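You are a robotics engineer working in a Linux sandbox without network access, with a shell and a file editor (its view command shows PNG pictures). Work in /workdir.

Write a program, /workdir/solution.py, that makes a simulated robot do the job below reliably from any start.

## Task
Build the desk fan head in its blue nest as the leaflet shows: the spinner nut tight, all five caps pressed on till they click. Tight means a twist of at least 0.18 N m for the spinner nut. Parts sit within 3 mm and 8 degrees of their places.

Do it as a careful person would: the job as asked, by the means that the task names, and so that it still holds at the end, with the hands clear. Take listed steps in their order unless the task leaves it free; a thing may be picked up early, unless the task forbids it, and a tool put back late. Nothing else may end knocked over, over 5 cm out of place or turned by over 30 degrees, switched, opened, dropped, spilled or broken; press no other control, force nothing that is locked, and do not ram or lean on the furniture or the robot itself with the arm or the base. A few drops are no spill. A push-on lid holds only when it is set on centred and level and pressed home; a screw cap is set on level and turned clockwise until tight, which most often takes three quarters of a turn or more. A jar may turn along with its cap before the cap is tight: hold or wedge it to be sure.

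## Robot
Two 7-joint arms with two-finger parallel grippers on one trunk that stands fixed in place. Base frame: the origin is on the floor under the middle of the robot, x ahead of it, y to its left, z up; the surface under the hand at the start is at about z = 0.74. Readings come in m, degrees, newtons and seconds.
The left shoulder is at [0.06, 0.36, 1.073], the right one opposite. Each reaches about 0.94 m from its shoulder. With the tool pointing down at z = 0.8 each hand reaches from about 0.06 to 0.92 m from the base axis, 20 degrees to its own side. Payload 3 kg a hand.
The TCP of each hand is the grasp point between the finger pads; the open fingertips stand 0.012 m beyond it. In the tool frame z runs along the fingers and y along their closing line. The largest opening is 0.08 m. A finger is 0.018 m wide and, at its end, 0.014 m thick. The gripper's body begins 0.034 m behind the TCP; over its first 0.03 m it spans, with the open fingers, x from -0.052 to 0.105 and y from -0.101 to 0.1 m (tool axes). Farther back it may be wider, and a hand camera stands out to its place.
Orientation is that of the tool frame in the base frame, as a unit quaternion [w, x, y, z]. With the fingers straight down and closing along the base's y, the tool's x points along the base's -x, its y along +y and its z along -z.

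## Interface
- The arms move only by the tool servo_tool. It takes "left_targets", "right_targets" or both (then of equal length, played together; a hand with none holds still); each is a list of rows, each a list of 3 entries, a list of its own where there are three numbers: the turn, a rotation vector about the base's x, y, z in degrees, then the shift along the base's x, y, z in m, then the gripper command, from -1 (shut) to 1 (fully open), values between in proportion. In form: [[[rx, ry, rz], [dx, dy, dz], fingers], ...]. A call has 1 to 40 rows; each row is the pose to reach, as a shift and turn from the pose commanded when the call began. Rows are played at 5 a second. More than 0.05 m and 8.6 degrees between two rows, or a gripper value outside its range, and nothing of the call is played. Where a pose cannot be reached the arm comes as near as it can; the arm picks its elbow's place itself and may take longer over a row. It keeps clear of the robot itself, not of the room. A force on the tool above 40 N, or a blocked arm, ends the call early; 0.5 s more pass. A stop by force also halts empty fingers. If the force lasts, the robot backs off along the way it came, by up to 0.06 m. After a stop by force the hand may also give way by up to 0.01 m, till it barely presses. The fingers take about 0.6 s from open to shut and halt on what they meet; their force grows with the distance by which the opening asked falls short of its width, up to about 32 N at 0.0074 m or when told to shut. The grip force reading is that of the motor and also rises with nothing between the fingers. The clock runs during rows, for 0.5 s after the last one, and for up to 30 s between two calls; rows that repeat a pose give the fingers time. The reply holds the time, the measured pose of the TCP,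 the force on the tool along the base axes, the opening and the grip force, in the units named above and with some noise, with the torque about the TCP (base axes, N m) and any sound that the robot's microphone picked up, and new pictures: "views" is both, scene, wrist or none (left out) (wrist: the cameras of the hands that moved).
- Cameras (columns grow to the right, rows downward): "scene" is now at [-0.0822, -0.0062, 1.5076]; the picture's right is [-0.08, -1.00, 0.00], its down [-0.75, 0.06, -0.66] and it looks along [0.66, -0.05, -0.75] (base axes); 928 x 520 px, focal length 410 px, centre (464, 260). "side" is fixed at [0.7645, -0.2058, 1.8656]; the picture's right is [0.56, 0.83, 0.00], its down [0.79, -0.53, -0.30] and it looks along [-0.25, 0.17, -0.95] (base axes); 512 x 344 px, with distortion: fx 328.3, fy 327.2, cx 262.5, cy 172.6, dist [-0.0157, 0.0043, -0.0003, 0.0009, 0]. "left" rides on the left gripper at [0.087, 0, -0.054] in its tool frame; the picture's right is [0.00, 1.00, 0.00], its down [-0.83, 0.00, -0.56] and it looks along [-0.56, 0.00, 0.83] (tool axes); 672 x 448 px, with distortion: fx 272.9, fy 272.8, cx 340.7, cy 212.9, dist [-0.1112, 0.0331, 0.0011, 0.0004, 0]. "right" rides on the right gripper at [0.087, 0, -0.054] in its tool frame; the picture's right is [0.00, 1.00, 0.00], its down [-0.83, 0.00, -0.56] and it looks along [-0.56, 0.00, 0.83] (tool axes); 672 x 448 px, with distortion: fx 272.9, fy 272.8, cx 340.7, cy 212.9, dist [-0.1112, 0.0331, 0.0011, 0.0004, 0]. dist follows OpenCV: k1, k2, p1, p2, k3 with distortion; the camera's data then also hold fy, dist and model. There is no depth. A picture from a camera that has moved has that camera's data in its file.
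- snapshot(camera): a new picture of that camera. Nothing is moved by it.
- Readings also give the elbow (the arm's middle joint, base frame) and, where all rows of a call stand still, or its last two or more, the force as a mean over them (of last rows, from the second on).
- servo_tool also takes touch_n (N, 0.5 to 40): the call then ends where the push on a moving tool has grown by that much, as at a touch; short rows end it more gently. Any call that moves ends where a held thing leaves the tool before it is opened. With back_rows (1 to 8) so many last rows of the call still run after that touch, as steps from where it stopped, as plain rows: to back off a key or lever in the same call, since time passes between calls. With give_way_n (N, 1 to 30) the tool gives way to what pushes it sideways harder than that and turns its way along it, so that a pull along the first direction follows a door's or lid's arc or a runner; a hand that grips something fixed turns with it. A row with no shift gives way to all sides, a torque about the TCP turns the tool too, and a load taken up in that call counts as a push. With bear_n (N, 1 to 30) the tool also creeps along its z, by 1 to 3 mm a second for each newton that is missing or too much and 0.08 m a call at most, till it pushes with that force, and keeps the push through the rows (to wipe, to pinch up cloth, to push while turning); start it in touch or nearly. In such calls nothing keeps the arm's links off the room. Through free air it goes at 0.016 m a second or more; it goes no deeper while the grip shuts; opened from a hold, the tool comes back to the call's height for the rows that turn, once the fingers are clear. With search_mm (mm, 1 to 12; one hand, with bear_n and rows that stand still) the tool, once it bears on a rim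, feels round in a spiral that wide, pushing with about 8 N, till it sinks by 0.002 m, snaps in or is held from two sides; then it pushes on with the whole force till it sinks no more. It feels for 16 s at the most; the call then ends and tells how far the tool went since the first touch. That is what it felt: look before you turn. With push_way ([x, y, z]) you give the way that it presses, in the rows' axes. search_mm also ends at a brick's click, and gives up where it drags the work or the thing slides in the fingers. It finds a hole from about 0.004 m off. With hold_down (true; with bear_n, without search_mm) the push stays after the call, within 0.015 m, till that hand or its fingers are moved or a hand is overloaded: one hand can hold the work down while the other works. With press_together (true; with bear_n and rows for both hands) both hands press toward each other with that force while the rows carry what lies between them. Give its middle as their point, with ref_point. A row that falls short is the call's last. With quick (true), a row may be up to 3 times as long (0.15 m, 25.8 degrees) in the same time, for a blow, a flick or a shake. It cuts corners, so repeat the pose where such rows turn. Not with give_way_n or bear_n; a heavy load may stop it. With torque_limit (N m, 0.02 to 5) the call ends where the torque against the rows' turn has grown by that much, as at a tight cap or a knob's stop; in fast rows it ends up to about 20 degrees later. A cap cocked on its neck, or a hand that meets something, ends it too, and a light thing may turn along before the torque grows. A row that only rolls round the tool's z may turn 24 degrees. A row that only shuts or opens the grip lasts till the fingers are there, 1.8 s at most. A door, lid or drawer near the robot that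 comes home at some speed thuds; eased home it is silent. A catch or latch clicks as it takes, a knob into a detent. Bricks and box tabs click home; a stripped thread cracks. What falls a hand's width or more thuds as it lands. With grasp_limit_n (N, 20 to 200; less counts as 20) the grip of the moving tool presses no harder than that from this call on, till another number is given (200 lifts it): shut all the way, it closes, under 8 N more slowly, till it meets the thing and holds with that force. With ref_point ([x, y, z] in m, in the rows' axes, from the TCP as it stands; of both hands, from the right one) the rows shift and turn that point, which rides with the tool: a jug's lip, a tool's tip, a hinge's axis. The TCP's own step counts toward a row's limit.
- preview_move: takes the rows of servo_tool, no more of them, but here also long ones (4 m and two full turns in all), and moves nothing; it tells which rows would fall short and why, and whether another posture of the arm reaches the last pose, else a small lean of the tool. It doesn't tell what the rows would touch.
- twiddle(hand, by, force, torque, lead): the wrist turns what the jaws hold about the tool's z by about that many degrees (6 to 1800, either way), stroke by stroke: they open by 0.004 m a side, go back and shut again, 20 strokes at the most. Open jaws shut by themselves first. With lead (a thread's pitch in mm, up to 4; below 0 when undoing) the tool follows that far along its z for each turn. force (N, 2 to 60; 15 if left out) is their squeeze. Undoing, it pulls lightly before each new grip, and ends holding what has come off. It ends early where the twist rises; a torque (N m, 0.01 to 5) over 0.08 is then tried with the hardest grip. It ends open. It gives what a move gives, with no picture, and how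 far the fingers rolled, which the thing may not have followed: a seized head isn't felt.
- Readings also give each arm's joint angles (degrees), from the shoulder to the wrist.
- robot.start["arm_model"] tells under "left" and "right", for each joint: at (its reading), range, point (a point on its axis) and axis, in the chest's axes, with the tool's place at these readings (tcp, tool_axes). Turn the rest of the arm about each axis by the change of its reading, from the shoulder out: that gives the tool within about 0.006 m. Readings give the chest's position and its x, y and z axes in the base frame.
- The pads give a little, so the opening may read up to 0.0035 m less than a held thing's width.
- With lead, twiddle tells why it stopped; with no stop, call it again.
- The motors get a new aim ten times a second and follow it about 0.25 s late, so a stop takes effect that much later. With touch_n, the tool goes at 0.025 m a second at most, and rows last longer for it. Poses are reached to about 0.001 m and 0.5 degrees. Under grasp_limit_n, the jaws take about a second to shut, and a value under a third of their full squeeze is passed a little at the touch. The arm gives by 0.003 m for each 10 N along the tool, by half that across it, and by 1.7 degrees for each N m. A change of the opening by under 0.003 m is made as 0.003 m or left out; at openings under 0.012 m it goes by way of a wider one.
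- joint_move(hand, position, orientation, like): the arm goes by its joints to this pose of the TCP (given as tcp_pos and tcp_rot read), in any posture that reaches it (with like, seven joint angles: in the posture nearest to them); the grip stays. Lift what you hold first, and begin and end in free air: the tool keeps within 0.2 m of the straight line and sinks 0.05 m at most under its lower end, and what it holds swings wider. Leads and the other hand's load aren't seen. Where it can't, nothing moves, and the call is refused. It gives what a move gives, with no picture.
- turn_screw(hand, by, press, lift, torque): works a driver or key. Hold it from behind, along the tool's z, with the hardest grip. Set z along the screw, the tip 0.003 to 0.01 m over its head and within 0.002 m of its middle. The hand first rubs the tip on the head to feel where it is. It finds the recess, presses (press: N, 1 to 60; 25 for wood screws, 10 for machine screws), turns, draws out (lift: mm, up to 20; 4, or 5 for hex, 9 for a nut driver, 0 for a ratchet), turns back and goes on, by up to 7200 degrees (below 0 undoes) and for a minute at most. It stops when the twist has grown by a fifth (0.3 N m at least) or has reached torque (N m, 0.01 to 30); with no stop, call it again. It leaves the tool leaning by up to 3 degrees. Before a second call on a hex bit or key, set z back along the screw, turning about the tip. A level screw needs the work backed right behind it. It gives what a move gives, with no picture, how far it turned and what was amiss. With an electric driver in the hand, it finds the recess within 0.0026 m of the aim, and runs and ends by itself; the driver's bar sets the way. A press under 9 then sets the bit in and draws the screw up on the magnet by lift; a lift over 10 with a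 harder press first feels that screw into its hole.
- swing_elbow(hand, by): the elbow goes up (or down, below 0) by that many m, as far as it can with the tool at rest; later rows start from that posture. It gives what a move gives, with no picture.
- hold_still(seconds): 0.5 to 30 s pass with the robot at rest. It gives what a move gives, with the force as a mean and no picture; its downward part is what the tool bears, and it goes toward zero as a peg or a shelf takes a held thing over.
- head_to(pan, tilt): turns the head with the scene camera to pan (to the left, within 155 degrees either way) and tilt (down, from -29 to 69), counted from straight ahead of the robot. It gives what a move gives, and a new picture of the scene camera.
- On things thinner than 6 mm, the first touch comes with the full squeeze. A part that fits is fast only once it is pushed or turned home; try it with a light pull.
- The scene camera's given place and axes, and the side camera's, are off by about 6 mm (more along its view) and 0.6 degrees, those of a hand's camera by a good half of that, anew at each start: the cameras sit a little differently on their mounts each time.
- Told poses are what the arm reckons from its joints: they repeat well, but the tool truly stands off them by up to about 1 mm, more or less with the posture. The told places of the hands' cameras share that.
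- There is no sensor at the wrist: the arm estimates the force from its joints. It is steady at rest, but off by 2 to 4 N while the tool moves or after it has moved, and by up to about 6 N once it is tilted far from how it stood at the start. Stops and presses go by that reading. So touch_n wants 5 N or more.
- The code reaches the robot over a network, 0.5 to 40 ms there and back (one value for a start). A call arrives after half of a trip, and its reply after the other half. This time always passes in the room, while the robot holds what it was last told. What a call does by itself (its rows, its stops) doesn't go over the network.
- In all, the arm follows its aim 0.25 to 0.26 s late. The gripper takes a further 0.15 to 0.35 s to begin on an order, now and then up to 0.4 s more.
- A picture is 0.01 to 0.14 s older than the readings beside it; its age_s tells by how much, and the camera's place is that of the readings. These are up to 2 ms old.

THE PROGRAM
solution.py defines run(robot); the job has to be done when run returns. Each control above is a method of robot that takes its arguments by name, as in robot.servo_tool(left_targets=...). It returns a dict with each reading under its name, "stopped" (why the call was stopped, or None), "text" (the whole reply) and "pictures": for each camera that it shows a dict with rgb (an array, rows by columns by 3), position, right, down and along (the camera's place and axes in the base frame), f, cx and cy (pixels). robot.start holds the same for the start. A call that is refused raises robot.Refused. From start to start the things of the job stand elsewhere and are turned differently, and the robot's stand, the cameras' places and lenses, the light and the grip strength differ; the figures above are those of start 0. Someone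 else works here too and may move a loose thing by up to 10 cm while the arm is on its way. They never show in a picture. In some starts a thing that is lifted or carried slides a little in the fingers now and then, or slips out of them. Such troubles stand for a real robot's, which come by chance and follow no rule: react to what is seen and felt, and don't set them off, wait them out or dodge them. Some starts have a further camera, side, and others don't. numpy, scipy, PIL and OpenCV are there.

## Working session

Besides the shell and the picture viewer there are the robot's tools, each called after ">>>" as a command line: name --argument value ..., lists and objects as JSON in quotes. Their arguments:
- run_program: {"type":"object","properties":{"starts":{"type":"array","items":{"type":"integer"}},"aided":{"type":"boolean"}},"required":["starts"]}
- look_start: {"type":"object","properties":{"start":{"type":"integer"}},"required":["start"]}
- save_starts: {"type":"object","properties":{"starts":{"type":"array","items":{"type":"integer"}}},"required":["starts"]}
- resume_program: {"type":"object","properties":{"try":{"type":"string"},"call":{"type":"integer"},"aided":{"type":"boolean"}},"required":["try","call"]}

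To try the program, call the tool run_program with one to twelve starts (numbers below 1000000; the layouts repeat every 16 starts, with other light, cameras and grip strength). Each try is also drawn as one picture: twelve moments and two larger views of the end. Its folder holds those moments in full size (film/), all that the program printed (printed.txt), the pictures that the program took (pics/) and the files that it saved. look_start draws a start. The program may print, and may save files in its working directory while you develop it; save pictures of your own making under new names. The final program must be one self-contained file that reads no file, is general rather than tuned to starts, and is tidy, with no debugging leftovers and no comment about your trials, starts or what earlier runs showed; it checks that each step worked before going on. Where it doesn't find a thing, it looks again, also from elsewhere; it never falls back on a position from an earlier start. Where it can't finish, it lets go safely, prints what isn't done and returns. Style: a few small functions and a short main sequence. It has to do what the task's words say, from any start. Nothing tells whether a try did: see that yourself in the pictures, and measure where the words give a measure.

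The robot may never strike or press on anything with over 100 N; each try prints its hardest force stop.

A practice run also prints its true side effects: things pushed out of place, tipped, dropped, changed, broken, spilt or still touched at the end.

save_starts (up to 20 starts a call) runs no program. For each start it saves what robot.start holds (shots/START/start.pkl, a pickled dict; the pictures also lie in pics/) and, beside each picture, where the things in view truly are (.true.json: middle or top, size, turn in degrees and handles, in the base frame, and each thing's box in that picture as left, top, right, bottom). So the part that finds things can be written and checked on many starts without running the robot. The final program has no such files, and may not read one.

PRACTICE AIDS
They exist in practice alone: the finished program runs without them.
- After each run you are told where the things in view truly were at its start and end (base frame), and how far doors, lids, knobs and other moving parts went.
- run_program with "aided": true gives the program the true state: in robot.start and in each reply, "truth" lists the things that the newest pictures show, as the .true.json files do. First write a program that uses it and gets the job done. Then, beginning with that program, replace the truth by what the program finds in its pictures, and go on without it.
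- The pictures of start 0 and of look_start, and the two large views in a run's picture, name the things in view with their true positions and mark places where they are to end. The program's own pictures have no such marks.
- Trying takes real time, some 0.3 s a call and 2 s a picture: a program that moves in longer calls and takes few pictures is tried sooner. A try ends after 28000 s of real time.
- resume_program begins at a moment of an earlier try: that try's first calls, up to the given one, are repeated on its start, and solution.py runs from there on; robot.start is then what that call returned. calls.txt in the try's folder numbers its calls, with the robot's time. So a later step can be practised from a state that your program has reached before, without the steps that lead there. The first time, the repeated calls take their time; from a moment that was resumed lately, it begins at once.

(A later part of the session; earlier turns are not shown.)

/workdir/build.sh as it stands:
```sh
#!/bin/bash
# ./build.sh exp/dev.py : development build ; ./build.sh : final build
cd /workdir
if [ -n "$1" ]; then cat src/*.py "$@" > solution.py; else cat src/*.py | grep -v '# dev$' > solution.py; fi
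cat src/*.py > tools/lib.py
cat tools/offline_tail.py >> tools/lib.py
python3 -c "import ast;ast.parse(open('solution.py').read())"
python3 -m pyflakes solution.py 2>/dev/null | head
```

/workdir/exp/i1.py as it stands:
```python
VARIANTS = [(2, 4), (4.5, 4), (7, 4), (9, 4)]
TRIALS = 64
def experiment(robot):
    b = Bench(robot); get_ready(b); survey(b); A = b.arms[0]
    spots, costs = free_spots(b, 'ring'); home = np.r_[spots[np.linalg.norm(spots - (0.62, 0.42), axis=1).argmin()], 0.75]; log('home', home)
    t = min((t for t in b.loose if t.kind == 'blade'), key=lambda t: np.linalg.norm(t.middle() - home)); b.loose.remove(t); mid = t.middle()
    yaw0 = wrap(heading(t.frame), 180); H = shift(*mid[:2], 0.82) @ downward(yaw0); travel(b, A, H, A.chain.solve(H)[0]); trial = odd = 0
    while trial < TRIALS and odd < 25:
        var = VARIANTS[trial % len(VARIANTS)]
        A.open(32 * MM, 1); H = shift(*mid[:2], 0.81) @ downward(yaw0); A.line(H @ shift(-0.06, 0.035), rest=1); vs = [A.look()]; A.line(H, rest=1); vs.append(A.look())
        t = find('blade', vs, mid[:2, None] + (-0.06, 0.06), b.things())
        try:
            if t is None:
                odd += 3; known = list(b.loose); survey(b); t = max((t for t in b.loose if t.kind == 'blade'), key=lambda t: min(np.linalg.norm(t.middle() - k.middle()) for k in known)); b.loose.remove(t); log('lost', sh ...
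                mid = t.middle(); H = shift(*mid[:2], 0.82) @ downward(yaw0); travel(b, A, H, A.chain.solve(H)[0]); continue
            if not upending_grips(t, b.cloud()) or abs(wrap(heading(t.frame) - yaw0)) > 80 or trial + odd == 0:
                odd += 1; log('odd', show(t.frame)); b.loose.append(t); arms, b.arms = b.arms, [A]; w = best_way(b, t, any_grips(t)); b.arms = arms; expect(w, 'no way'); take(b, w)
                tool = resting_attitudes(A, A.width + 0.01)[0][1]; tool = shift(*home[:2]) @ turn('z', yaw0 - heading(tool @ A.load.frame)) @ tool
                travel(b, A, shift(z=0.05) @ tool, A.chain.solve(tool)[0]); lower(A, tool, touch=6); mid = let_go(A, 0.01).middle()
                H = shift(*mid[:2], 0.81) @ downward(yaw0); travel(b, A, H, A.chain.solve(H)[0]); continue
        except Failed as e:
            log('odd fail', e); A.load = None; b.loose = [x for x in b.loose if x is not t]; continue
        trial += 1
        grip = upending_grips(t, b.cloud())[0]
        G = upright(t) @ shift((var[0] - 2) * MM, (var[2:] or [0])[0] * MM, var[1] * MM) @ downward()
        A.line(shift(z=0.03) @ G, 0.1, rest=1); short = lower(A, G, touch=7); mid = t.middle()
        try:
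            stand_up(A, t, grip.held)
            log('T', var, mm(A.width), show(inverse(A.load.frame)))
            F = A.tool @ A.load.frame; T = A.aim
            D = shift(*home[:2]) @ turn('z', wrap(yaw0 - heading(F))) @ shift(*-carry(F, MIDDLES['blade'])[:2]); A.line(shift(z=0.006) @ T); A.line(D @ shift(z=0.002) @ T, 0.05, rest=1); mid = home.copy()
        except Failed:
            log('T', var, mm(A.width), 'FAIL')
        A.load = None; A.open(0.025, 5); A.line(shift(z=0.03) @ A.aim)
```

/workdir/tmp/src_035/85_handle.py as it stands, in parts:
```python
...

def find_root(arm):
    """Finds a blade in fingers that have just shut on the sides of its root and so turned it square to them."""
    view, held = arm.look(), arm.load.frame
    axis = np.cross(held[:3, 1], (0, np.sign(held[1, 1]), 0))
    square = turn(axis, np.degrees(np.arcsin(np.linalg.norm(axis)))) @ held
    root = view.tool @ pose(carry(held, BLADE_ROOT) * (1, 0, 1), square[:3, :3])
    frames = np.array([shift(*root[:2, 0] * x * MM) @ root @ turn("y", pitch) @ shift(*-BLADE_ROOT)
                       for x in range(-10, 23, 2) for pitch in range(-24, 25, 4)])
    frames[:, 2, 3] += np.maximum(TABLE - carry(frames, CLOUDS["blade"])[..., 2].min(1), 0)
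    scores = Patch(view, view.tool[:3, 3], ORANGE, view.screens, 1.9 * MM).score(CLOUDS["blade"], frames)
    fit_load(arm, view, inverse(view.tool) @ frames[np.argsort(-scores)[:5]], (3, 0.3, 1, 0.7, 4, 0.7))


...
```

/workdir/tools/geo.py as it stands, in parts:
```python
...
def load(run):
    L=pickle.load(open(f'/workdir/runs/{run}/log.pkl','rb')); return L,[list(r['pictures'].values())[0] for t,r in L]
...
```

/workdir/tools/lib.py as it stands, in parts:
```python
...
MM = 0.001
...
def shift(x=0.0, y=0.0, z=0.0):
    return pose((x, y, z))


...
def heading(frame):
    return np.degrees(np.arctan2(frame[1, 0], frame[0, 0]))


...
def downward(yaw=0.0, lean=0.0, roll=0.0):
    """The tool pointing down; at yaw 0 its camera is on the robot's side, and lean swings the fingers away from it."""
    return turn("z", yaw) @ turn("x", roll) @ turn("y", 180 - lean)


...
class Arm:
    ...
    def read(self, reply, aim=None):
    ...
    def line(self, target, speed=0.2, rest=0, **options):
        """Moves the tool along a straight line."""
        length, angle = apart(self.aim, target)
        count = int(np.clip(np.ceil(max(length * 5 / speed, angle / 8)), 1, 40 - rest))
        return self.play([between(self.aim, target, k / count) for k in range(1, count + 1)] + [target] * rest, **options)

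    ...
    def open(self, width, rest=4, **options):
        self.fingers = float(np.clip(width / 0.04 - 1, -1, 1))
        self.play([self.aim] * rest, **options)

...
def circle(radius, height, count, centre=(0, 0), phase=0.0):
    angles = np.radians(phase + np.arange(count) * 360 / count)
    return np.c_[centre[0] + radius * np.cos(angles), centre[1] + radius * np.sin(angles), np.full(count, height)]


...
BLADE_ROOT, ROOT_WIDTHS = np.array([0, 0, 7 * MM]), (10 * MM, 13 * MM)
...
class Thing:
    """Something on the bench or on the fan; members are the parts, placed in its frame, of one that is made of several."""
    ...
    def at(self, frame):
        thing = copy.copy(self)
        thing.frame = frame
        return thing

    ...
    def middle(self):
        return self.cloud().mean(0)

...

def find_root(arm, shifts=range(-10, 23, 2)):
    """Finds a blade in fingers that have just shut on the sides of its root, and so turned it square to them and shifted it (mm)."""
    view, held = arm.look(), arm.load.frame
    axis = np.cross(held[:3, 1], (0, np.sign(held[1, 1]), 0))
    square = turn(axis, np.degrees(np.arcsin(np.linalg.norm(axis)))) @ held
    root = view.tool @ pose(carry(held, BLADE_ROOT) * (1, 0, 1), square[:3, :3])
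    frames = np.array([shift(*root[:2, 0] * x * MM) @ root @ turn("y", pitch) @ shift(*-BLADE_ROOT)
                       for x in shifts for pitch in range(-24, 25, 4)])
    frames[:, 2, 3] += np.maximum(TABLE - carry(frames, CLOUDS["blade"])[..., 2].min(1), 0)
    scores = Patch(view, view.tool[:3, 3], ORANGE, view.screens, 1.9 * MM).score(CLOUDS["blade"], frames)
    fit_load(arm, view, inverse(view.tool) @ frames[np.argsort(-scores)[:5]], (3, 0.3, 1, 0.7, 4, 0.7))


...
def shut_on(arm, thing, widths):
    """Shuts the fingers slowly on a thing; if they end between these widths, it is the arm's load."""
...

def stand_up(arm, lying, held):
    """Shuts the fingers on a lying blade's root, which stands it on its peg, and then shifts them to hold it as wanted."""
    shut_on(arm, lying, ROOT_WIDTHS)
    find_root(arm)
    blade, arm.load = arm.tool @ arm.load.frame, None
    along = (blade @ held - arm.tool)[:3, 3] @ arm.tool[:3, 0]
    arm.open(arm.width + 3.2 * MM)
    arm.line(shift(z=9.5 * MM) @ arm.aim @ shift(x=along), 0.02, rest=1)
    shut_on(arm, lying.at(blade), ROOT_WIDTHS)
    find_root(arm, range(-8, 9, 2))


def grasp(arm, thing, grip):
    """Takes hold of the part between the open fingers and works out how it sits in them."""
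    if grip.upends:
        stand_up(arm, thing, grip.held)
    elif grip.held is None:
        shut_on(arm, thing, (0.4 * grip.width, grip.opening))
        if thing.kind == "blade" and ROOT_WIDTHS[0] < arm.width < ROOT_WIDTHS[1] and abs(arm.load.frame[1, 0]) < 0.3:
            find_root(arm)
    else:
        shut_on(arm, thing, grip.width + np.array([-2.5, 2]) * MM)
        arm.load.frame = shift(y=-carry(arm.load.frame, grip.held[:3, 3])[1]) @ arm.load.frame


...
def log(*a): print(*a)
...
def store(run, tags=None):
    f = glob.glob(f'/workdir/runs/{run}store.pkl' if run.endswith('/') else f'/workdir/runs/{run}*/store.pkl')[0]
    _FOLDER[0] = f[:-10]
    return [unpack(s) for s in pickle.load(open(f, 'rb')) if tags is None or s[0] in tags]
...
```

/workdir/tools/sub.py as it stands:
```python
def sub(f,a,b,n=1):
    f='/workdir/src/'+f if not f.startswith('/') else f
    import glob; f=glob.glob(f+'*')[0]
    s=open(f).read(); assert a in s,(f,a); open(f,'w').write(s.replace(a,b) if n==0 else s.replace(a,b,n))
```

```bash
cd /workdir/tools && python3 - <<'E'
from sub import sub
sub('85', '''def stand_up(arm, lying, held):
    """Shuts the fingers on a lying blade's root, which stands it on its peg, and then shifts them to hold it as wanted."""
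    shut_on(arm, lying, ROOT_WIDTHS)
    find_root(arm)
    blade, arm.load = arm.tool @ arm.load.frame, None
    along = (blade @ held - arm.tool)[:3, 3] @ arm.tool[:3, 0]
    arm.open(arm.width + 3.2 * MM)
    arm.line(shift(z=9.5 * MM) @ arm.aim @ shift(x=along), 0.02, rest=1)
    shut_on(arm, lying.at(blade), ROOT_WIDTHS)
    find_root(arm, range(-8, 9, 2))
''', '''def stand_up(arm, blade):
    """Shuts the fingers on a lying blade's root, which stands it on its peg, and then takes hold of it higher up."""
    shut_on(arm, blade, ROOT_WIDTHS)
    arm.load = None
    arm.open(arm.width + 3.2 * MM)
    arm.line(shift(z=9.5 * MM) @ arm.aim, 0.02, rest=1)
    shut_on(arm, blade, ROOT_WIDTHS)
    find_root(arm)
''')
sub('85','stand_up(arm, thing, grip.held)','stand_up(arm, thing)')
sub('85','def find_root(arm, shifts=range(-10, 23, 2)):','def find_root(arm):')
sub('85',' and shifted it (mm)."""',' and shifted it."""')
sub('85','for x in shifts for','for x in range(-10, 23, 2) for')
f='/workdir/exp/i1.py'
sub(f,"var = VARIANTS[trial % len(VARIANTS)]","var = tuple(RNG.uniform(*RANGES).round(1).tolist())")
sub(f,"VARIANTS = [(2, 4), (4.5, 4), (7, 4), (9, 4)]\nTRIALS = 64","RANGES = (6, 2.8, -4, -8), (14, 5.5, 4, 8)\nTRIALS = 100\nRNG = np.random.default_rng()")
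sub(f,"var[1] * MM) @ downward()","var[1] * MM) @ downward(var[3])")
sub(f,"stand_up(A, t, grip.held)","stand_up(A, t)")
E
cd ..; ./build.sh exp/dev.py exp/i1.py
```

```text
(no output)
```

>>> run_program --starts '[64,70,66,68]' --aided true

```text
start 64: the program ran to its end; ended at 2220 s after 1697 calls; force stops 1, the hardest at 40 N; side effects: none; picture: runs/054_start64/film.png
truly, at the start (base frame, m): spacer ring middle [0.434, -0.072, 0.744], turned -28.0 degrees; impeller hub middle [0.46, -0.312, 0.746], turned 11.0 degrees; fan blade middle [0.483, 0.357, 0.752], turned -51.0 degrees; fan blade middle [0.471, 0.265, 0.769], turned 0.0 degrees; fan blade middle [0.471, 0.215, 0.769], turned 0.0 degrees; fan blade middle [0.471, 0.165, 0.769], turned 0.0 degrees; fan blade middle [0.471, 0.115, 0.769], turned 0.0 degrees; fan blade middle [0.512, -0.211, 0.748], turned 132.0 degrees; clamp disc middle [0.484, -0.549, 0.744], turned -75.0 degrees; rim ring middle [0.705, 0.139, 0.755], turned -102.0 degrees; wire front guard middle [0.685, -0.282, 0.759], turned 89.0 degrees; spinner nut middle [0.468, -0.382, 0.748], turned -65.0 degrees; stud cap middle [0.548, 0.099, 0.747], turned -74.0 degrees; stud cap middle [0.404, -0.192, 0.747], turned 44.0 degrees; stud cap middle [0.484, -0.1, 0.747], turned 122.0 degrees; stud cap middle [0.56, -0.311, 0.747], turned 62.0 degrees
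truly, at the end (base frame, m): spacer ring middle [0.434, -0.072, 0.744], turned -28.0 degrees; impeller hub middle [0.46, -0.312, 0.746], turned 11.0 degrees; fan blade middle [0.626, 0.428, 0.748], turned -42.0 degrees; fan blade middle [0.471, 0.265, 0.769], turned 0.0 degrees; fan blade middle [0.471, 0.215, 0.769], turned 0.0 degrees; fan blade middle [0.471, 0.165, 0.769], turned 0.0 degrees; fan blade middle [0.471, 0.115, 0.769], turned 0.0 degrees; fan blade middle [0.512, -0.211, 0.748], turned 132.0 degrees; clamp disc middle [0.484, -0.549, 0.744], turned -75.0 degrees; rim ring middle [0.705, 0.139, 0.755], turned -102.0 degrees; wire front guard middle [0.685, -0.282, 0.759], turned 89.0 degrees; spinner nut middle [0.468, -0.382, 0.748], turned -65.0 degrees; stud cap middle [0.548, 0.099, 0.747], turned -74.0 degrees; stud cap middle [0.404, -0.192, 0.747], turned 44.0 degrees; stud cap middle [0.484, -0.1, 0.747], turned 122.0 degrees; stud cap middle [0.56, -0.311, 0.747], turned 62.0 degrees

start 70: the program ran to its end; ended at 2472 s after 1839 calls; force stops 2, the hardest at 40 N; side effects: none; picture: runs/054_start70/film.png
truly, at the start (base frame, m): spacer ring middle [0.798, 0.057, 0.744], turned 112.0 degrees; impeller hub middle [0.474, -0.122, 0.746], turned -5.0 degrees; fan blade middle [0.472, 0.348, 0.754], turned -103.0 degrees; fan blade middle [0.538, 0.284, 0.757], turned -37.0 degrees; fan blade middle [0.513, 0.488, 0.748], turned 117.0 degrees; fan blade middle [0.521, 0.216, 0.769], turned 0.0 degrees; fan blade middle [0.521, 0.166, 0.769], turned 0.0 degrees; fan blade middle [0.506, 0.082, 0.75], turned -10.0 degrees; clamp disc middle [0.519, -0.327, 0.744], turned -114.0 degrees; rim ring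 middle [0.747, 0.298, 0.755], turned 78.0 degrees; wire front guard middle [0.741, -0.304, 0.759], turned -82.0 degrees; spinner nut middle [0.768, -0.146, 0.748], turned -153.0 degrees; stud cap middle [0.549, -0.132, 0.747], turned 48.0 degrees; stud cap middle [0.588, -0.314, 0.747], turned -123.0 degrees; stud cap middle [0.453, 0.176, 0.747], turned -8.0 degrees; stud cap middle [0.676, -0.182, 0.747], turned -44.0 degrees
truly, at the end (base frame, m): spacer ring middle [0.798, 0.057, 0.744], turned 112.0 degrees; impeller hub middle [0.474, -0.122, 0.746], turned -5.0 degrees; fan blade middle [0.47, 0.346, 0.749], turned -108.0 degrees; fan blade middle [0.538, 0.284, 0.757], turned -37.0 degrees; fan blade middle [0.646, 0.481, 0.748], turned -48.0 degrees; fan blade middle [0.521, 0.216, 0.769], turned 0.0 degrees; fan blade middle [0.521, 0.166, 0.769], turned 0.0 degrees; fan blade middle [0.506, 0.082, 0.75], turned -10.0 degrees; clamp disc middle [0.519, -0.327, 0.744], turned -114.0 degrees; rim ring middle [0.747, 0.298, 0.755], turned 78.0 degrees; wire front guard middle [0.741, -0.304, 0.759], turned -82.0 degrees; spinner nut middle [0.768, -0.146, 0.748], turned -153.0 degrees; stud cap middle [0.549, -0.132, 0.747], turned 48.0 degrees; stud cap middle [0.588, -0.314, 0.747], turned -123.0 degrees; stud cap middle [0.453, 0.176, 0.747], turned -8.0 degrees; stud cap middle [0.676, -0.182, 0.747], turned -44.0 degrees

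start 66: the program ran to its end; ended at 2328 s after 1783 calls; force stops 1, the hardest at 40 N; side effects: none; picture: runs/054_start66/film.png
truly, at the start (base frame, m): spacer ring middle [0.556, -0.15, 0.744], turned -115.0 degrees; impeller hub middle [0.597, -0.374, 0.746], turned 89.0 degrees; fan blade middle [0.626, 0.227, 0.752], turned -164.0 degrees; fan blade middle [0.571, 0.165, 0.769], turned 0.0 degrees; fan blade middle [0.532, 0.312, 0.748], turned -102.0 degrees; fan blade middle [0.646, 0.167, 0.748], turned 71.0 degrees; fan blade middle [0.563, -0.318, 0.748], turned 180.0 degrees; fan blade middle [0.571, -0.035, 0.769], turned 0.0 degrees; clamp disc middle [0.735, -0.545, 0.744], turned 107.0 degrees; rim ring middle [0.781, 0.077, 0.755], turned 93.0 degrees; wire front guard middle [0.784, -0.376, 0.759], turned 92.0 degrees; spinner nut middle [0.507, -0.006, 0.748], turned -59.0 degrees; stud cap middle [0.636, -0.303, 0.747], turned 43.0 degrees; stud cap middle [0.523, -0.197, 0.747], turned -140.0 degrees; stud cap middle [0.56, -0.455, 0.747], turned -122.0 degrees; stud cap middle [0.574, -0.105, 0.747], turned 33.0 degrees
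truly, at the end (base frame, m): spacer ring middle [0.556, -0.15, 0.744], turned -115.0 degrees; impeller hub middle [0.597, -0.374, 0.746], turned 89.0 degrees; fan blade middle [0.626, 0.227, 0.752], turned -164.0 degrees; fan blade middle [0.571, 0.165, 0.769], turned 0.0 degrees; fan blade middle [0.649, 0.375, 0.748], turned 84.0 degrees; fan blade middle [0.646, 0.167, 0.748], turned 71.0 degrees; fan blade middle [0.563, -0.318, 0.748], turned 180.0 degrees; fan blade middle [0.571, -0.035, 0.769], turned 0.0 degrees; clamp disc middle [0.735, -0.545, 0.744], turned 107.0 degrees; rim ring middle [0.781, 0.077, 0.755], turned 93.0 degrees; wire front guard middle [0.784, -0.376, 0.759], turned 92.0 degrees; spinner nut middle [0.507, -0.006, 0.748], turned -59.0 degrees; stud cap middle [0.636, -0.303, 0.747], turned 43.0 degrees; stud cap middle [0.523, -0.197, 0.747], turned -140.0 degrees; stud cap middle [0.56, -0.455, 0.747], turned -122.0 degrees; stud cap middle [0.574, -0.105, 0.747], turned 33.0 degrees

start 68: the program ran to its end; ended at 2237 s after 1735 calls; force stops 2, the hardest at 40 N; side effects: none; picture: runs/054_start68/film.png
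truly, at the start (base frame, m): spacer ring middle [0.597, 0.057, 0.744], turned -155.0 degrees; impeller hub middle [0.592, -0.527, 0.746], turned -142.0 degrees; fan blade middle [0.515, 0.304, 0.751], turned -117.0 degrees; fan blade middle [0.654, 0.359, 0.748], turned -118.0 degrees; fan blade middle [0.466, -0.092, 0.748], turned -95.0 degrees; fan blade middle [0.483, 0.455, 0.748], turned -44.0 degrees; fan blade middle [0.463, 0.129, 0.76], turned 95.0 degrees; fan blade middle [0.608, 0.066, 0.751], turned -37.0 degrees; clamp disc middle [0.418, -0.197, 0.744], turned 66.0 degrees; rim ring middle [0.674, 0.193, 0.755], turned -88.0 degrees; wire front guard middle [0.812, -0.359, 0.759], turned 94.0 degrees; spinner nut middle [0.451, -0.334, 0.748], turned 70.0 degrees; stud cap middle [0.671, -0.193, 0.747], turned -121.0 degrees; stud cap middle [0.49, -0.154, 0.747], turned 18.0 degrees; stud cap middle [0.527, -0.246, 0.747], turned 165.0 degrees; stud cap middle [0.522, -0.206, 0.747], turned -14.0 degrees
truly, at the end (base frame, m): spacer ring middle [0.597, 0.057, 0.744], turned -155.0 degrees; impeller hub middle [0.592, -0.527, 0.746], turned -142.0 degrees; fan blade middle [0.515, 0.304, 0.751], turned -117.0 degrees; fan blade middle [0.724, 0.472, 0.748], turned 69.0 degrees; fan blade middle [0.466, -0.092, 0.748], turned -95.0 degrees; fan blade middle [0.483, 0.455, 0.748], turned -44.0 degrees; fan blade middle [0.463, 0.129, 0.76], turned 95.0 degrees; fan blade middle [0.608, 0.066, 0.751], turned -37.0 degrees; clamp disc middle [0.418, -0.197, 0.744], turned 66.0 degrees; rim ring middle [0.674, 0.193, 0.755], turned -88.0 degrees; wire front guard middle [0.812, -0.359, 0.759], turned 94.0 degrees; spinner nut middle [0.451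, -0.334, 0.748], turned 70.0 degrees; stud cap middle [0.671, -0.193, 0.747], turned -121.0 degrees; stud cap middle [0.49, -0.154, 0.747], turned 18.0 degrees; stud cap middle [0.527, -0.246, 0.747], turned 165.0 degrees; stud cap middle [0.522, -0.206, 0.747], turned -14.0 degrees
```

```bash
cd /workdir; cat > tools/s12.py <<'E'
import re,glob,sys,numpy as np,collections
np.set_printoptions(suppress=True,linewidth=200,precision=1)
R=[]
for pre in sys.argv[1:]:
  for f in sorted(glob.glob(f'runs/{pre}*/log.txt')):
    s=open(f).read(); print(f, s.count('\nodd'), s.count('\nlost'))
    for m in re.finditer(r'^T (\(.*?\)) ([\d.]+) (.*)',s,re.M):
        R.append([*eval(m[1]),float(m[2]),m[3]=='FAIL',*(sum((eval(x) for x in m[3].split()),[]) if m[3]!='FAIL' else [np.nan]*6)])
R=np.array(R,float); print(len(R),R[:,5].sum()); print(R[R[:,5]>0,:5].tolist())
for k,n in enumerate(['x','z','y','yaw']):
    e=np.linspace(R[:,k].min(),R[:,k].max()+1e-6,5)
    for a,b in zip(e,e[1:]):
        g=R[(R[:,k]>=a)&(R[:,k]<b)]; print(n,round(a,1),len(g),int(g[:,5].sum()),'x',np.nanpercentile(g[:,6],[5,50,95]),'z',np.nanpercentile(g[:,8],[5,50,95]),'pitch',np.nanpercentile(g[:,10],[5,50,95,100]))
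E
python3 tools/s12.py 054
```

```text
runs/054_start64/log.txt 1 0
runs/054_start66/log.txt 1 0
runs/054_start68/log.txt 1 0
runs/054_start70/log.txt 6 1
400 103.0
[[13.2, 3.6, -2.4, 5.6, 16.4], [12.4, 5.3, -1.5, -5.6, 18.9], [11.3, 5.1, -3.8, 2.1, 0.0], [12.2, 3.8, -3.6, 2.7, 0.0], [7.4, 4.3, 3.9, -4.9, 4.0], [10.2, 4.3, -3.7, -2.1, 0.0], [10.0, 4.8, 1.0, 7.1, 19.2], [11.4, 3.7, -3.8, 6.5, 16.7], [10.3, 3.1, -2.0, 4.9, 17.7], [6.5, 4.4, -0.6, -3.1, 14.6], [10.0, 4.1, 3.4, 0.7, 19.5], [13.8, 3.6, 0.3, 5.9, 16.7], [9.8, 3.9, -1.3, 3.4, 17.7], [10.1, 5.2, -2.3, -1.1, 4.7], [12.0, 4.5, -3.9, 3.7, 16.4], [11.8, 3.9, -2.4, 3.7, 16.1], [10.7, 4.9, -3.8, -6.3, 0.0], [10.3, 3.3, 2.9, 3.3, 17.0], [10.4, 3.8, 0.7, 1.3, 15.8], [11.7, 3.5, -0.7, -1.6, 16.7], [10.2, 4.3, 0.7, 1.2, 15.5], [10.7, 3.5, -2.2, -7.9, 0.0], [10.3, 4.2, -0.5, 0.1, 16.4], [6.3, 5.0, -1.8, -3.3, 14.6], [10.5, 4.9, -3.1, -3.2, 0.0], [10.8, 3.7, -3.6, 1.7, 16.4], [9.6, 5.0, -0.4, -2.1, 15.2], [12.7, 2.9, -2.5, -7.6, 0.0], [13.9, 4.7, -3.2, 0.5, 0.0], [11.3, 2.9, -3.0, -3.7, 0.6], [6.3, 4.6, -2.9, -0.1, 14.3], [10.4, 4.4, -3.8, -2.5, 0.0], [13.1, 3.7, -3.8, -3.8, 0.0], [12.7, 3.5, -3.4, -2.2, 0.8], [8.1, 5.4, 3.8, 3.7, 16.0], [11.2, 3.5, -2.7, -1.2, 0.0], [13.6, 5.2, -3.6, -2.7, 0.0], [10.1, 3.7, 0.6, 4.0, 16.5], [13.9, 3.4, -2.4, -2.5, 0.0], [13.5, 5.4, -2.8, -4.2, 0.0], [12.2, 4.3, -0.7, -5.3, 0.0], [12.6, 3.4, -4.0, -2.5, 0.0], [12.6, 5.3, -3.8, -5.9, 0.0], [6.7, 3.8, -3.4, 0.7, 14.0], [13.1, 3.6, -1.0, -7.7, 0.0], [13.8, 4.8, -1.5, -5.5, 0.0], [12.4, 3.5, -1.6, -3.3, 0.0], [13.8, 4.9, 1.9, -0.2, 15.7], [6.8, 5.1, -4.0, -5.6, 0.0], [12.9, 5.2, -1.6, -0.4, 0.0], [13.6, 4.5, -3.2, 6.1, 7.6], [11.9, 4.2, -2.5, -0.9, 0.0], [12.8, 4.4, -2.6, -4.8, 0.0], [13.3, 4.3, -1.8, -7.3, 0.0], [13.6, 4.7, -0.9, -2.0, 0.0],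 [13.8, 3.3, -1.7, -2.9, 0.0], [10.7, 4.4, -1.2, -6.7, 0.0], [13.5, 4.8, -2.7, -3.8, 0.0], [12.9, 4.1, -1.7, -0.8, 0.0], [10.9, 3.7, -2.2, -0.1, 16.5], [13.6, 3.1, -0.6, -8.0, 0.0], [13.7, 4.2, -2.7, 4.3, 0.0], [12.3, 5.0, -3.3, -2.4, 0.0], [9.4, 4.5, -1.8, -5.4, 0.0], [8.2, 5.3, -3.2, -5.0, 0.0], [13.3, 4.7, -2.8, -1.0, 0.0], [11.3, 4.6, -3.1, -5.4, 0.0], [13.0, 4.7, -3.6, -2.9, 0.0], [13.3, 3.5, 0.3, -7.5, 0.0], [10.6, 4.0, 4.0, -0.7, 16.7], [7.1, 3.9, 1.9, 4.4, 3.4], [13.1, 3.3, -2.2, 5.5, 0.0], [10.7, 3.9, -3.1, 0.2, 0.0], [11.1, 5.5, -1.9, -0.9, 0.0], [9.2, 4.5, -3.9, -1.8, 0.0], [12.3, 3.3, -3.6, -5.5, 0.0], [12.9, 4.1, -3.9, 0.6, 0.0], [12.8, 3.9, 3.0, -6.3, 16.0], [6.6, 3.4, -3.2, -1.8, 0.0], [10.4, 3.5, -2.5, -1.7, 16.7], [9.0, 3.1, 2.2, -3.7, 16.7], [9.5, 4.5, -2.2, -5.2, 0.0], [9.2, 4.1, 3.5, 2.5, 17.0], [7.0, 3.7, 1.6, -4.0, 9.3], [8.2, 3.8, 1.1, 3.5, 18.9], [11.0, 3.1, -3.5, -5.3, 0.0], [11.1, 4.1, -1.5, -0.5, 17.0], [13.6, 5.5, -3.6, -6.0, 0.0], [9.3, 4.0, -2.3, 3.8, 4.3], [9.1, 5.1, 0.8, 3.5, 18.6], [11.7, 3.9, 3.7, -1.9, 16.7], [12.1, 3.5, -0.0, -3.1, 17.4], [10.0, 5.3, -2.6, 2.1, 16.4], [8.3, 5.2, 3.9, 5.1, 19.2], [13.4, 4.9, -0.8, -1.5, 14.9], [10.7, 3.2, -1.5, 5.0, 16.7], [13.8, 4.8, 2.1, -0.1, 15.8], [7.7, 4.1, 0.4, 3.9, 19.2], [13.9, 4.4, 0.2, -4.0, 17.0], [12.0, 4.8, 0.1, 7.8, 16.1], [10.2, 4.3, -1.5, -5.1, 0.0], [11.3, 3.4, 0.0, 0.3, 17.4], [7.9, 3.6, 2.3, 7.3, 17.0]]
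x 6.0 107 11 x [-5.2  1.8  7.6] z [ 7.5 12.3 14.4] pitch [ 3.2  6.2 12.4 19.6]
x 8.0 90 16 x [-0.1  5.5  9.6] z [ 7.9 12.1 14. ] pitch [ 3.8  6.4 12.5 13.8]
x 10.0 102 35 x [1.5 6.7 9.7] z [ 8.2 12.1 14.7] pitch [ 3.8  6.6 12.  16.4]
x 12.0 101 41 x [ 3.1  6.8 10. ] z [ 9.6 12.1 14. ] pitch [ 2.9  6.7 11.7 14.6]
z 2.8 91 15 x [-1.5  5.7  9.7] z [ 7.1 11.  12.9] pitch [ 3.8  6.7 12.6 17.7]
z 3.5 116 36 x [-1.6  5.5  9.4] z [ 8.2 11.9 13.3] pitch [ 2.9  6.4 12.2 17.4]
z 4.2 101 30 x [-1.9  5.4  9.6] z [ 9.6 12.6 14.3] pitch [ 3.2  6.3 12.6 19.6]
z 4.8 92 22 x [-3.2  6.   8.7] z [10.5 13.3 14.9] pitch [ 3.4  6.2 11.5 15.5]
y -4.0 119 51 x [-7.2  4.2  8.3] z [ 6.5 12.2 14.2] pitch [ 3.3  6.2 12.  19.6]
y -2.0 97 26 x [-0.9  5.4  9.6] z [ 9.1 12.3 14.3] pitch [ 3.1  6.  11.4 12.7]
y 0.0 87 14 x [-1.6  6.   9.6] z [ 8.  12.4 14.5] pitch [ 3.3  6.  12.9 16.4]
y 2.0 97 12 x [-0.8  5.8  8.8] z [ 8.4 11.6 14.3] pitch [ 3.8  7.1 12.4 17.7]
yaw -8.0 76 25 x [-1.6  4.9  8.9] z [ 8.4 12.1 14.5] pitch [ 3.5  6.6 13.8 15.5]
yaw -4.0 136 41 x [-2.1  5.5  8.5] z [ 8.3 12.  14.3] pitch [ 3.6  6.5 12.2 17.4]
yaw -0.0 101 23 x [-0.2  6.   9.6] z [ 8.  12.4 14.2] pitch [ 3.   6.3 12.8 19.6]
yaw 3.9 87 14 x [-2.   5.9  9.9] z [ 8.2 12.  14.5] pitch [ 3.5  6.4 11.1 12.8]
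```

```bash
cd /workdir && cat >> tools/s12.py <<'E'
import cv2
im=np.full((520,1560,3),255,np.uint8)
for p,(f,lo,hi) in enumerate([(lambda r:r[2],-4.5,4.5),(lambda r:r[3],-9,9),(lambda r:r[3]+2.5*r[2],-19,19)]):
  for r in R:
    c=(0,0,255) if r[5] and r[4]<1 else (255,0,0) if r[5] else (0,170,255) if r[10]>10 else (150,200,150)
    cv2.circle(im,(int(p*520+20+(r[0]-R[:,0].min())/np.ptp(R[:,0])*480),int(510-(f(r)-lo)/(hi-lo)*500)),5,c,-1)
  cv2.line(im,(p*520,0),(p*520,520),(0,0,0)); cv2.line(im,(p*520,260),(p*520+520,260),(0,0,0))
cv2.imwrite('tmp/a.png',im)
E
python3 tools/s12.py 054 >/dev/null
```

```text
(no output)
```

View /workdir/tmp/a.png

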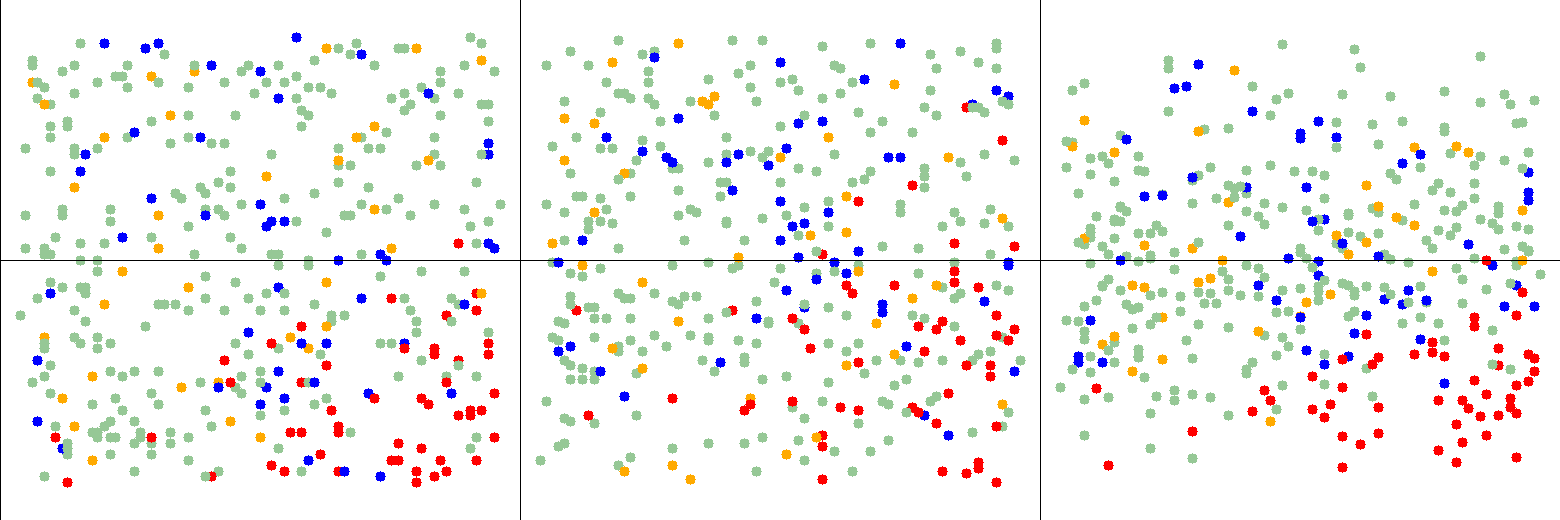

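```bash
cd /workdir && python3 tools/s6.py 045 051 052 | cut -c1-150 | tail -70; cd tools; python3 - <<'E'
from lib import *
for s in range(60,76):
    run=('051' if s<64 else '052')+f'_start{s}'
    S = pickle.load(open(glob.glob(f'/workdir/runs/{run}*/store.pkl')[0], 'rb'))
    _, n, fix, fan, loose, area, cams = [e for e in S if e[0] == 'state'][0]
    print(s%16, [(k, round((Thing(k,f).middle()[0]-area[0][0])*1e3), round(heading(f))) for k,f in loose if Thing(k,f).middle()[0]-area[0][0]<0.065 and k=='blade'])
E
```

```text
045_start49 #855   up 1.00 z 10 ag0.75 47/47 pad[-3,-6,14] y[0.0,-0.7,-0.7] lean0 exp12 got0 dz0.2 fingers did not get hold of
045_start49 #896   up 1.00 z 10 ag0.72 47/47 pad[-2,-6,14] y[0.0,-0.7,-0.7] lean0 exp12 got1 dz3.0 fingers did not get hold of
051_start62 #522   up 0.67 z 13 ag0.74 6/5 pad[0,-1,3] y[-0.0,1.0,-0.1] lean24 exp12 got12 dz0.0 ok 0.85 1.0
052_start69 #1675  up 0.70 z 70 ag0.78 2/2 pad[6,2,8] y[-0.3,1.0,-0.0] lean24 exp14 got12 dz0.1 ok 0.85 0.69
052_start73 #522   up 0.99 z 10 ag0.78 39/39 pad[-2,-6,7] y[-0.9,-0.0,-0.4] lean0 exp14 got14 dz2.2 ok 0.99 1.0
045_start54 #565   up 0.91 z 15 ag0.68 65/65 pad[4,-7,7] y[-0.0,-0.4,-0.9] lean0 exp16 got13 dz0.4 ok 0.85 1.0
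052_start72 #599   up 0.92 z 15 ag0.77 65/65 pad[5,-6,7] y[0.0,0.4,0.9] lean12 exp16 got16 dz0.1 ok 0.86 1.0
051_start56 #557   up 0.92 z 15 ag0.75 65/65 pad[3,-7,7] y[0.0,0.4,0.9] lean0 exp17 got16 dz0.1 ok 0.92 1.0
045_start54 #406   up 1.00 z 10 ag0.78 45/45 pad[-3,-3,9] y[-0.7,0.6,0.4] lean0 exp18 got15 dz2.9 ok 1.0 1.0
051_start58 #721   up 1.00 z 10 ag0.83 47/47 pad[-4,-2,10] y[-0.2,-0.6,-0.7] lean24 exp18 got0 dz0.0 fingers did not get hold of
052_start68 #157   up 0.93 z  9 ag0.74 63/63 pad[-3,-6,6] y[-0.0,-0.4,-0.9] lean24 exp18 got13 dz0.2 ok 0.85 1.0
052_start70 #458   up 1.00 z 10 ag0.79 45/45 pad[-4,-5,8] y[-0.7,0.6,0.4] lean0 exp18 got15 dz1.9 ok 0.99 1.0
045_start51 #374   up 1.00 z 10 ag0.72 48/47 pad[-1,-2,6] y[-0.0,-0.7,-0.7] lean0 exp19 got12 dz0.9 ok 0.85 1.0
052_start67 #386   up 1.00 z 10 ag0.83 48/47 pad[-1,-2,6] y[0.0,-0.7,-0.7] lean0 exp19 got12 dz2.6 ok 0.85 1.0
051_start58 #762   up 1.00 z 10 ag0.83 47/47 pad[-4,0,10] y[-0.5,-0.5,-0.7] lean36 exp20 got19 dz0.5 ok 0.87 1.0
045_start55 #410   up 0.77 z  6 ag0.77 79/80 pad[4,-7,4] y[-0.0,0.2,1.0] lean0 exp22 got13 dz2.9 F40 ok 0.86 1.0
051_start59 #448   up 1.00 z 10 ag0.72 47/46 pad[3,0,3] y[0.0,-0.7,-0.7] lean24 exp22 got12 dz0.4 ok 0.87 1.0
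051_start60 #530   up 1.00 z 10 ag0.76 47/46 pad[4,0,3] y[-0.0,-0.7,-0.7] lean24 exp22 got12 dz0.1 ok 0.85 1.0
051_start61 #475   up 1.00 z 10 ag0.69 47/47 pad[4,0,3] y[-0.0,-0.7,-0.7] lean12 exp22 got12 dz0.3 ok 0.86 1.0
045_start48 #441   up-0.93 z 14 ag0.76 136/136 pad[4,-1,5] y[0.0,0.7,0.7] lean0 exp23 got12 dz0.2 blade is not where it was p
045_start48 #533   up-0.93 z 14 ag0.79 136/135 pad[0,1,2] y[0.0,0.7,0.7] lean48 exp23 got11 dz0.1 ok 0.56 1.0
045_start49 #1023  up-0.93 z 15 ag0.77 136/135 pad[1,-1,4] y[0.0,0.7,0.7] lean42 exp23 got11 dz0.0 ok 0.53 1.0
045_start53 #89    up 1.00 z  9 ag0.82 47/46 pad[4,0,3] y[0.0,-0.7,-0.7] lean24 exp23 got12 dz0.2 ok 0.86 1.0
051_start58 #601   up 1.00 z 10 ag0.78 47/47 pad[1,0,3] y[-0.0,0.7,0.7] lean0 exp23 got12 dz0.3 ok 0.85 1.0
051_start59 #406   up 1.00 z 10 ag0.62 47/47 pad[1,0,3] y[-0.0,0.7,0.7] lean12 exp23 got0 dz0.4 fingers did not get hold of
052_start64 #292   up 0.74 z  6 ag0.73 78/78 pad[1,-8,3] y[-0.0,0.2,1.0] lean0 exp23 got24 dz0.0 ok 0.86 1.0
052_start69 #90    up 1.00 z  9 ag0.83 47/47 pad[1,0,3] y[0.0,-0.7,-0.7] lean24 exp23 got12 dz0.0 ok 0.86 1.0
052_start71 #522   up 1.00 z 10 ag0.75 48/48 pad[0,0,3] y[-0.0,-0.7,-0.7] lean0 exp23 got12 dz-0.2 ok 0.86 1.0
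052_start73 #685   up-0.93 z 14 ag0.7 136/136 pad[3,0,3] y[-0.0,0.7,0.7] lean24 exp23 got12 dz0.0 blade is not where it was p
052_start75 #424   up 1.00 z 10 ag0.62 47/47 pad[1,1,3] y[0.0,0.7,0.7] lean12 exp23 got14 dz0.2 ok 0.98 1.0
045_start48 #395   up 1.00 z 10 ag0.74 47/47 pad[0,0,3] y[0.2,0.6,0.7] lean12 exp24 got24 dz-0.1 blade has slipped out of th
045_start49 #978   up 0.97 z 23 ag0.79 58/57 pad[1,0,3] y[-0.0,-0.6,-0.8] lean0 exp24 got12 dz0.0 blade has slipped out of th
052_start64 #417   up 1.00 z 10 ag0.75 47/46 pad[1,0,3] y[0.2,0.6,0.7] lean12 exp24 got24 dz0.1 ok 0.98 1.0
052_start74 #466   up 1.00 z  9 ag0.81 47/47 pad[0,0,4] y[-0.2,-0.6,-0.7] lean36 exp24 got11 dz0.1 ok 0.86 1.0
045_start48 #280   up 0.75 z  7 ag0.72 78/78 pad[0,-3,3] y[-0.0,0.2,1.0] lean0 exp25 got25 dz0.1 ok 0.86 1.0
045_start50 #468   up 0.80 z  6 ag0.75 74/74 pad[0,-1,2] y[-0.0,-0.3,-1.0] lean0 exp25 got25 dz0.1 ok 0.88 1.0
051_start57 #409   up 0.93 z  7 ag0.8 62/62 pad[0,0,3] y[-0.0,-0.5,-0.9] lean0 exp25 got25 dz-0.1 ok 0.93 1.0
051_start62 #403   up 0.76 z  6 ag0.78 76/77 pad[0,-1,3] y[-0.0,-0.2,-1.0] lean0 exp25 got25 dz0.1 ok 0.88 1.0
052_start66 #610   up 0.79 z  7 ag0.68 74/74 pad[0,0,2] y[0.0,-0.3,-1.0] lean0 exp25 got25 dz-0.1 ok 0.87 1.0
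052_start70 #628   up 0.86 z 11 ag0.77 67/67 pad[1,0,3] y[-0.0,0.4,0.9] lean12 exp25 got25 dz0.1 ok 0.86 1.0
052_start73 #393   up 0.92 z  7 ag0.73 62/62 pad[-1,0,2] y[0.0,-0.5,-0.9] lean0 exp25 got25 dz0.1 ok 0.92 1.0
051_start59 #574   up 0.83 z  8 ag0.76 65/65 pad[0,1,2] y[0.3,-0.4,-0.9] lean0 exp26 got26 dz0.1 ok 0.86 1.0
052_start75 #615   up 0.82 z  8 ag0.68 65/66 pad[0,0,3] y[0.3,-0.4,-0.9] lean12 exp26 got26 dz0.0 ok 0.86 1.0
045_start54 #525   up 0.87 z 12 ag0.76 66/66 pad[26,-8,6] y[-0.5,0.3,0.8] lean0 exp38 got5 dz-0.2 fingers did not get hold of
045_start51 #491   up 1.00 z 10 ag0.82 47/47 pad[38,-2,12] y[-0.7,-0.3,-0.6] lean0 exp40 got0 dz5.7 F40 fingers did not get hold of
045_start53 #720   up 1.00 z  9 ag0.81 47/47 pad[28,5,14] y[-0.5,-0.5,-0.7] lean0 exp42 got39 dz4.2 F40 F69 blade has slipped out of th
051_start62 #642   up 1.00 z 10 ag0.77 47/46 pad[37,-4,12] y[0.2,-0.7,-0.6] lean12 exp45 got44 dz0.0 ok 0.98 1.0
051_start63 #694   up 1.00 z 10 ag0.73 47/47 pad[37,-3,11] y[-0.0,0.7,0.7] lean12 exp45 got45 dz0.0 ok 0.97 1.0
045_start53 #763   up 1.00 z  9 ag0.8 47/47 pad[37,-2,11] y[0.0,-0.7,-0.7] lean0 exp46 got45 dz0.0 ok 1.0 1.0
045_start55 #528   up 1.00 z 11 ag0.8 47/47 pad[37,-1,11] y[-0.0,0.7,0.7] lean0 exp46 got45 dz-0.1 ok 1.0 1.0
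052_start71 #643   up 1.00 z 10 ag0.79 47/47 pad[37,-2,11] y[-0.0,0.7,0.7] lean0 exp46 got45 dz0.0 ok 1.0 1.0
045_start52 #688   up 0.67 z 13 ag0.72 6/6 pad[24,6,16] y[-0.0,1.0,-0.1] lean0 exp47 got0 dz1.7 fingers did not get hold of
052_start68 #772   up 0.67 z 14 ag0.78 6/6 pad[23,-2,18] y[-1.0,-0.0,-0.1] lean12 exp57 got57 dz0.1 ok 0.86 1.0
045_start49 #695   up 0.79 z  6 ag0.73 79/79 pad[23,-4,5] y[-1.0,0.0,-0.0] lean12 exp58 got57 dz0.1 ok 0.87 1.0
045_start49 #938   up 1.00 z 11 ag0.76 47/47 pad[23,-3,5] y[-0.9,0.4,-0.0] lean0 exp58 got7 dz15.7 fingers did not get hold of
045_start51 #532   up 1.00 z 10 ag0.79 47/47 pad[21,-7,5] y[-0.9,0.4,-0.0] lean12 exp58 got28 dz3.5 ok 0.98 1.0
051_start63 #421   up 0.76 z  6 ag0.8 81/81 pad[24,-1,8] y[1.0,0.0,0.0] lean0 exp58 got57 dz0.1 ok 0.87 1.0
045_start52 #569   up 1.00 z 10 ag0.8 47/48 pad[23,-2,7] y[-1.0,0.2,-0.2] lean12 exp59 got58 dz0.0 ok 0.97 1.0
051_start63 #536   up 1.00 z 10 ag0.85 47/46 pad[23,0,7] y[1.0,-0.2,0.2] lean0 exp59 got58 dz0.0 ok 1.0 1.0
051_start63 #650   up 1.00 z 10 ag0.83 47/48 pad[23,0,7] y[-0.9,0.0,-0.4] lean0 exp59 got53 dz1.3 blade is caught on somethin
052_start67 #507   up 1.00 z 10 ag0.8 47/47 pad[23,-2,7] y[-1.0,0.2,-0.2] lean12 exp59 got58 dz0.1 ok 0.98 1.0
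052_start68 #651   up 1.00 z 10 ag0.67 47/46 pad[23,-2,8] y[-1.0,0.2,-0.2] lean12 exp59 got58 dz0.1 ok 0.98 1.0
045_start52 #734   up 0.32 z 14 ag0.56 25/25 pad[23,-7,4] y[0.0,-0.9,0.4] lean0 exp60 got58 dz0.0 ok 0.75 1.0
051_start60 #713   up 0.96 z 10 ag0.73 43/43 pad[22,-3,0] y[1.0,-0.2,-0.2] lean12 exp60 got59 dz0.0 ok 0.92 1.0
045_start54 #292   up 0.82 z 10 ag0.8 15/13 pad[25,-3,5] y[-0.9,-0.3,-0.2] lean12 exp61 got60 dz0.0 ok 0.85 1.0
052_start70 #296   up 0.83 z 11 ag0.71 15/14 pad[25,-2,4] y[0.9,0.2,0.2] lean12 exp61 got60 dz0.0 ok 0.85 1.0
045_start52 #451   up 0.82 z  6 ag0.76 71/72 pad[22,3,9] y[0.9,0.2,0.5] lean0 exp62 got62 dz0.1 ok 0.88 1.0
045_start52 #95    up 0.93 z  9 ag0.81 63/63 pad[22,2,9] y[0.9,0.2,0.5] lean12 exp62 got61 dz0.0 ok 0.98 1.0
051_start57 #529   up 0.99 z 11 ag0.79 39/40 pad[25,-2,5] y[-0.9,-0.0,-0.4] lean0 exp62 got60 dz0.1 ok 0.99 1.0
052_start68 #533   up 0.83 z  7 ag0.79 71/72 pad[20,4,12] y[0.9,0.2,0.5] lean0 exp62 got62 dz0.0 ok 0.88 1.0
12 []
13 []
14 [('blade', 29, -62)]
15 [('blade', 44, -88), ('blade', 17, 108)]
0 []
1 [('blade', 14, 116)]
2 [('blade', 47, -102)]
3 [('blade', 38, 109)]
4 []
5 [('blade', 23, -83)]
6 [('blade', 42, -102)]
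7 [('blade', 20, 108)]
8 []
9 [('blade', 33, -94)]
10 []
11 []
```

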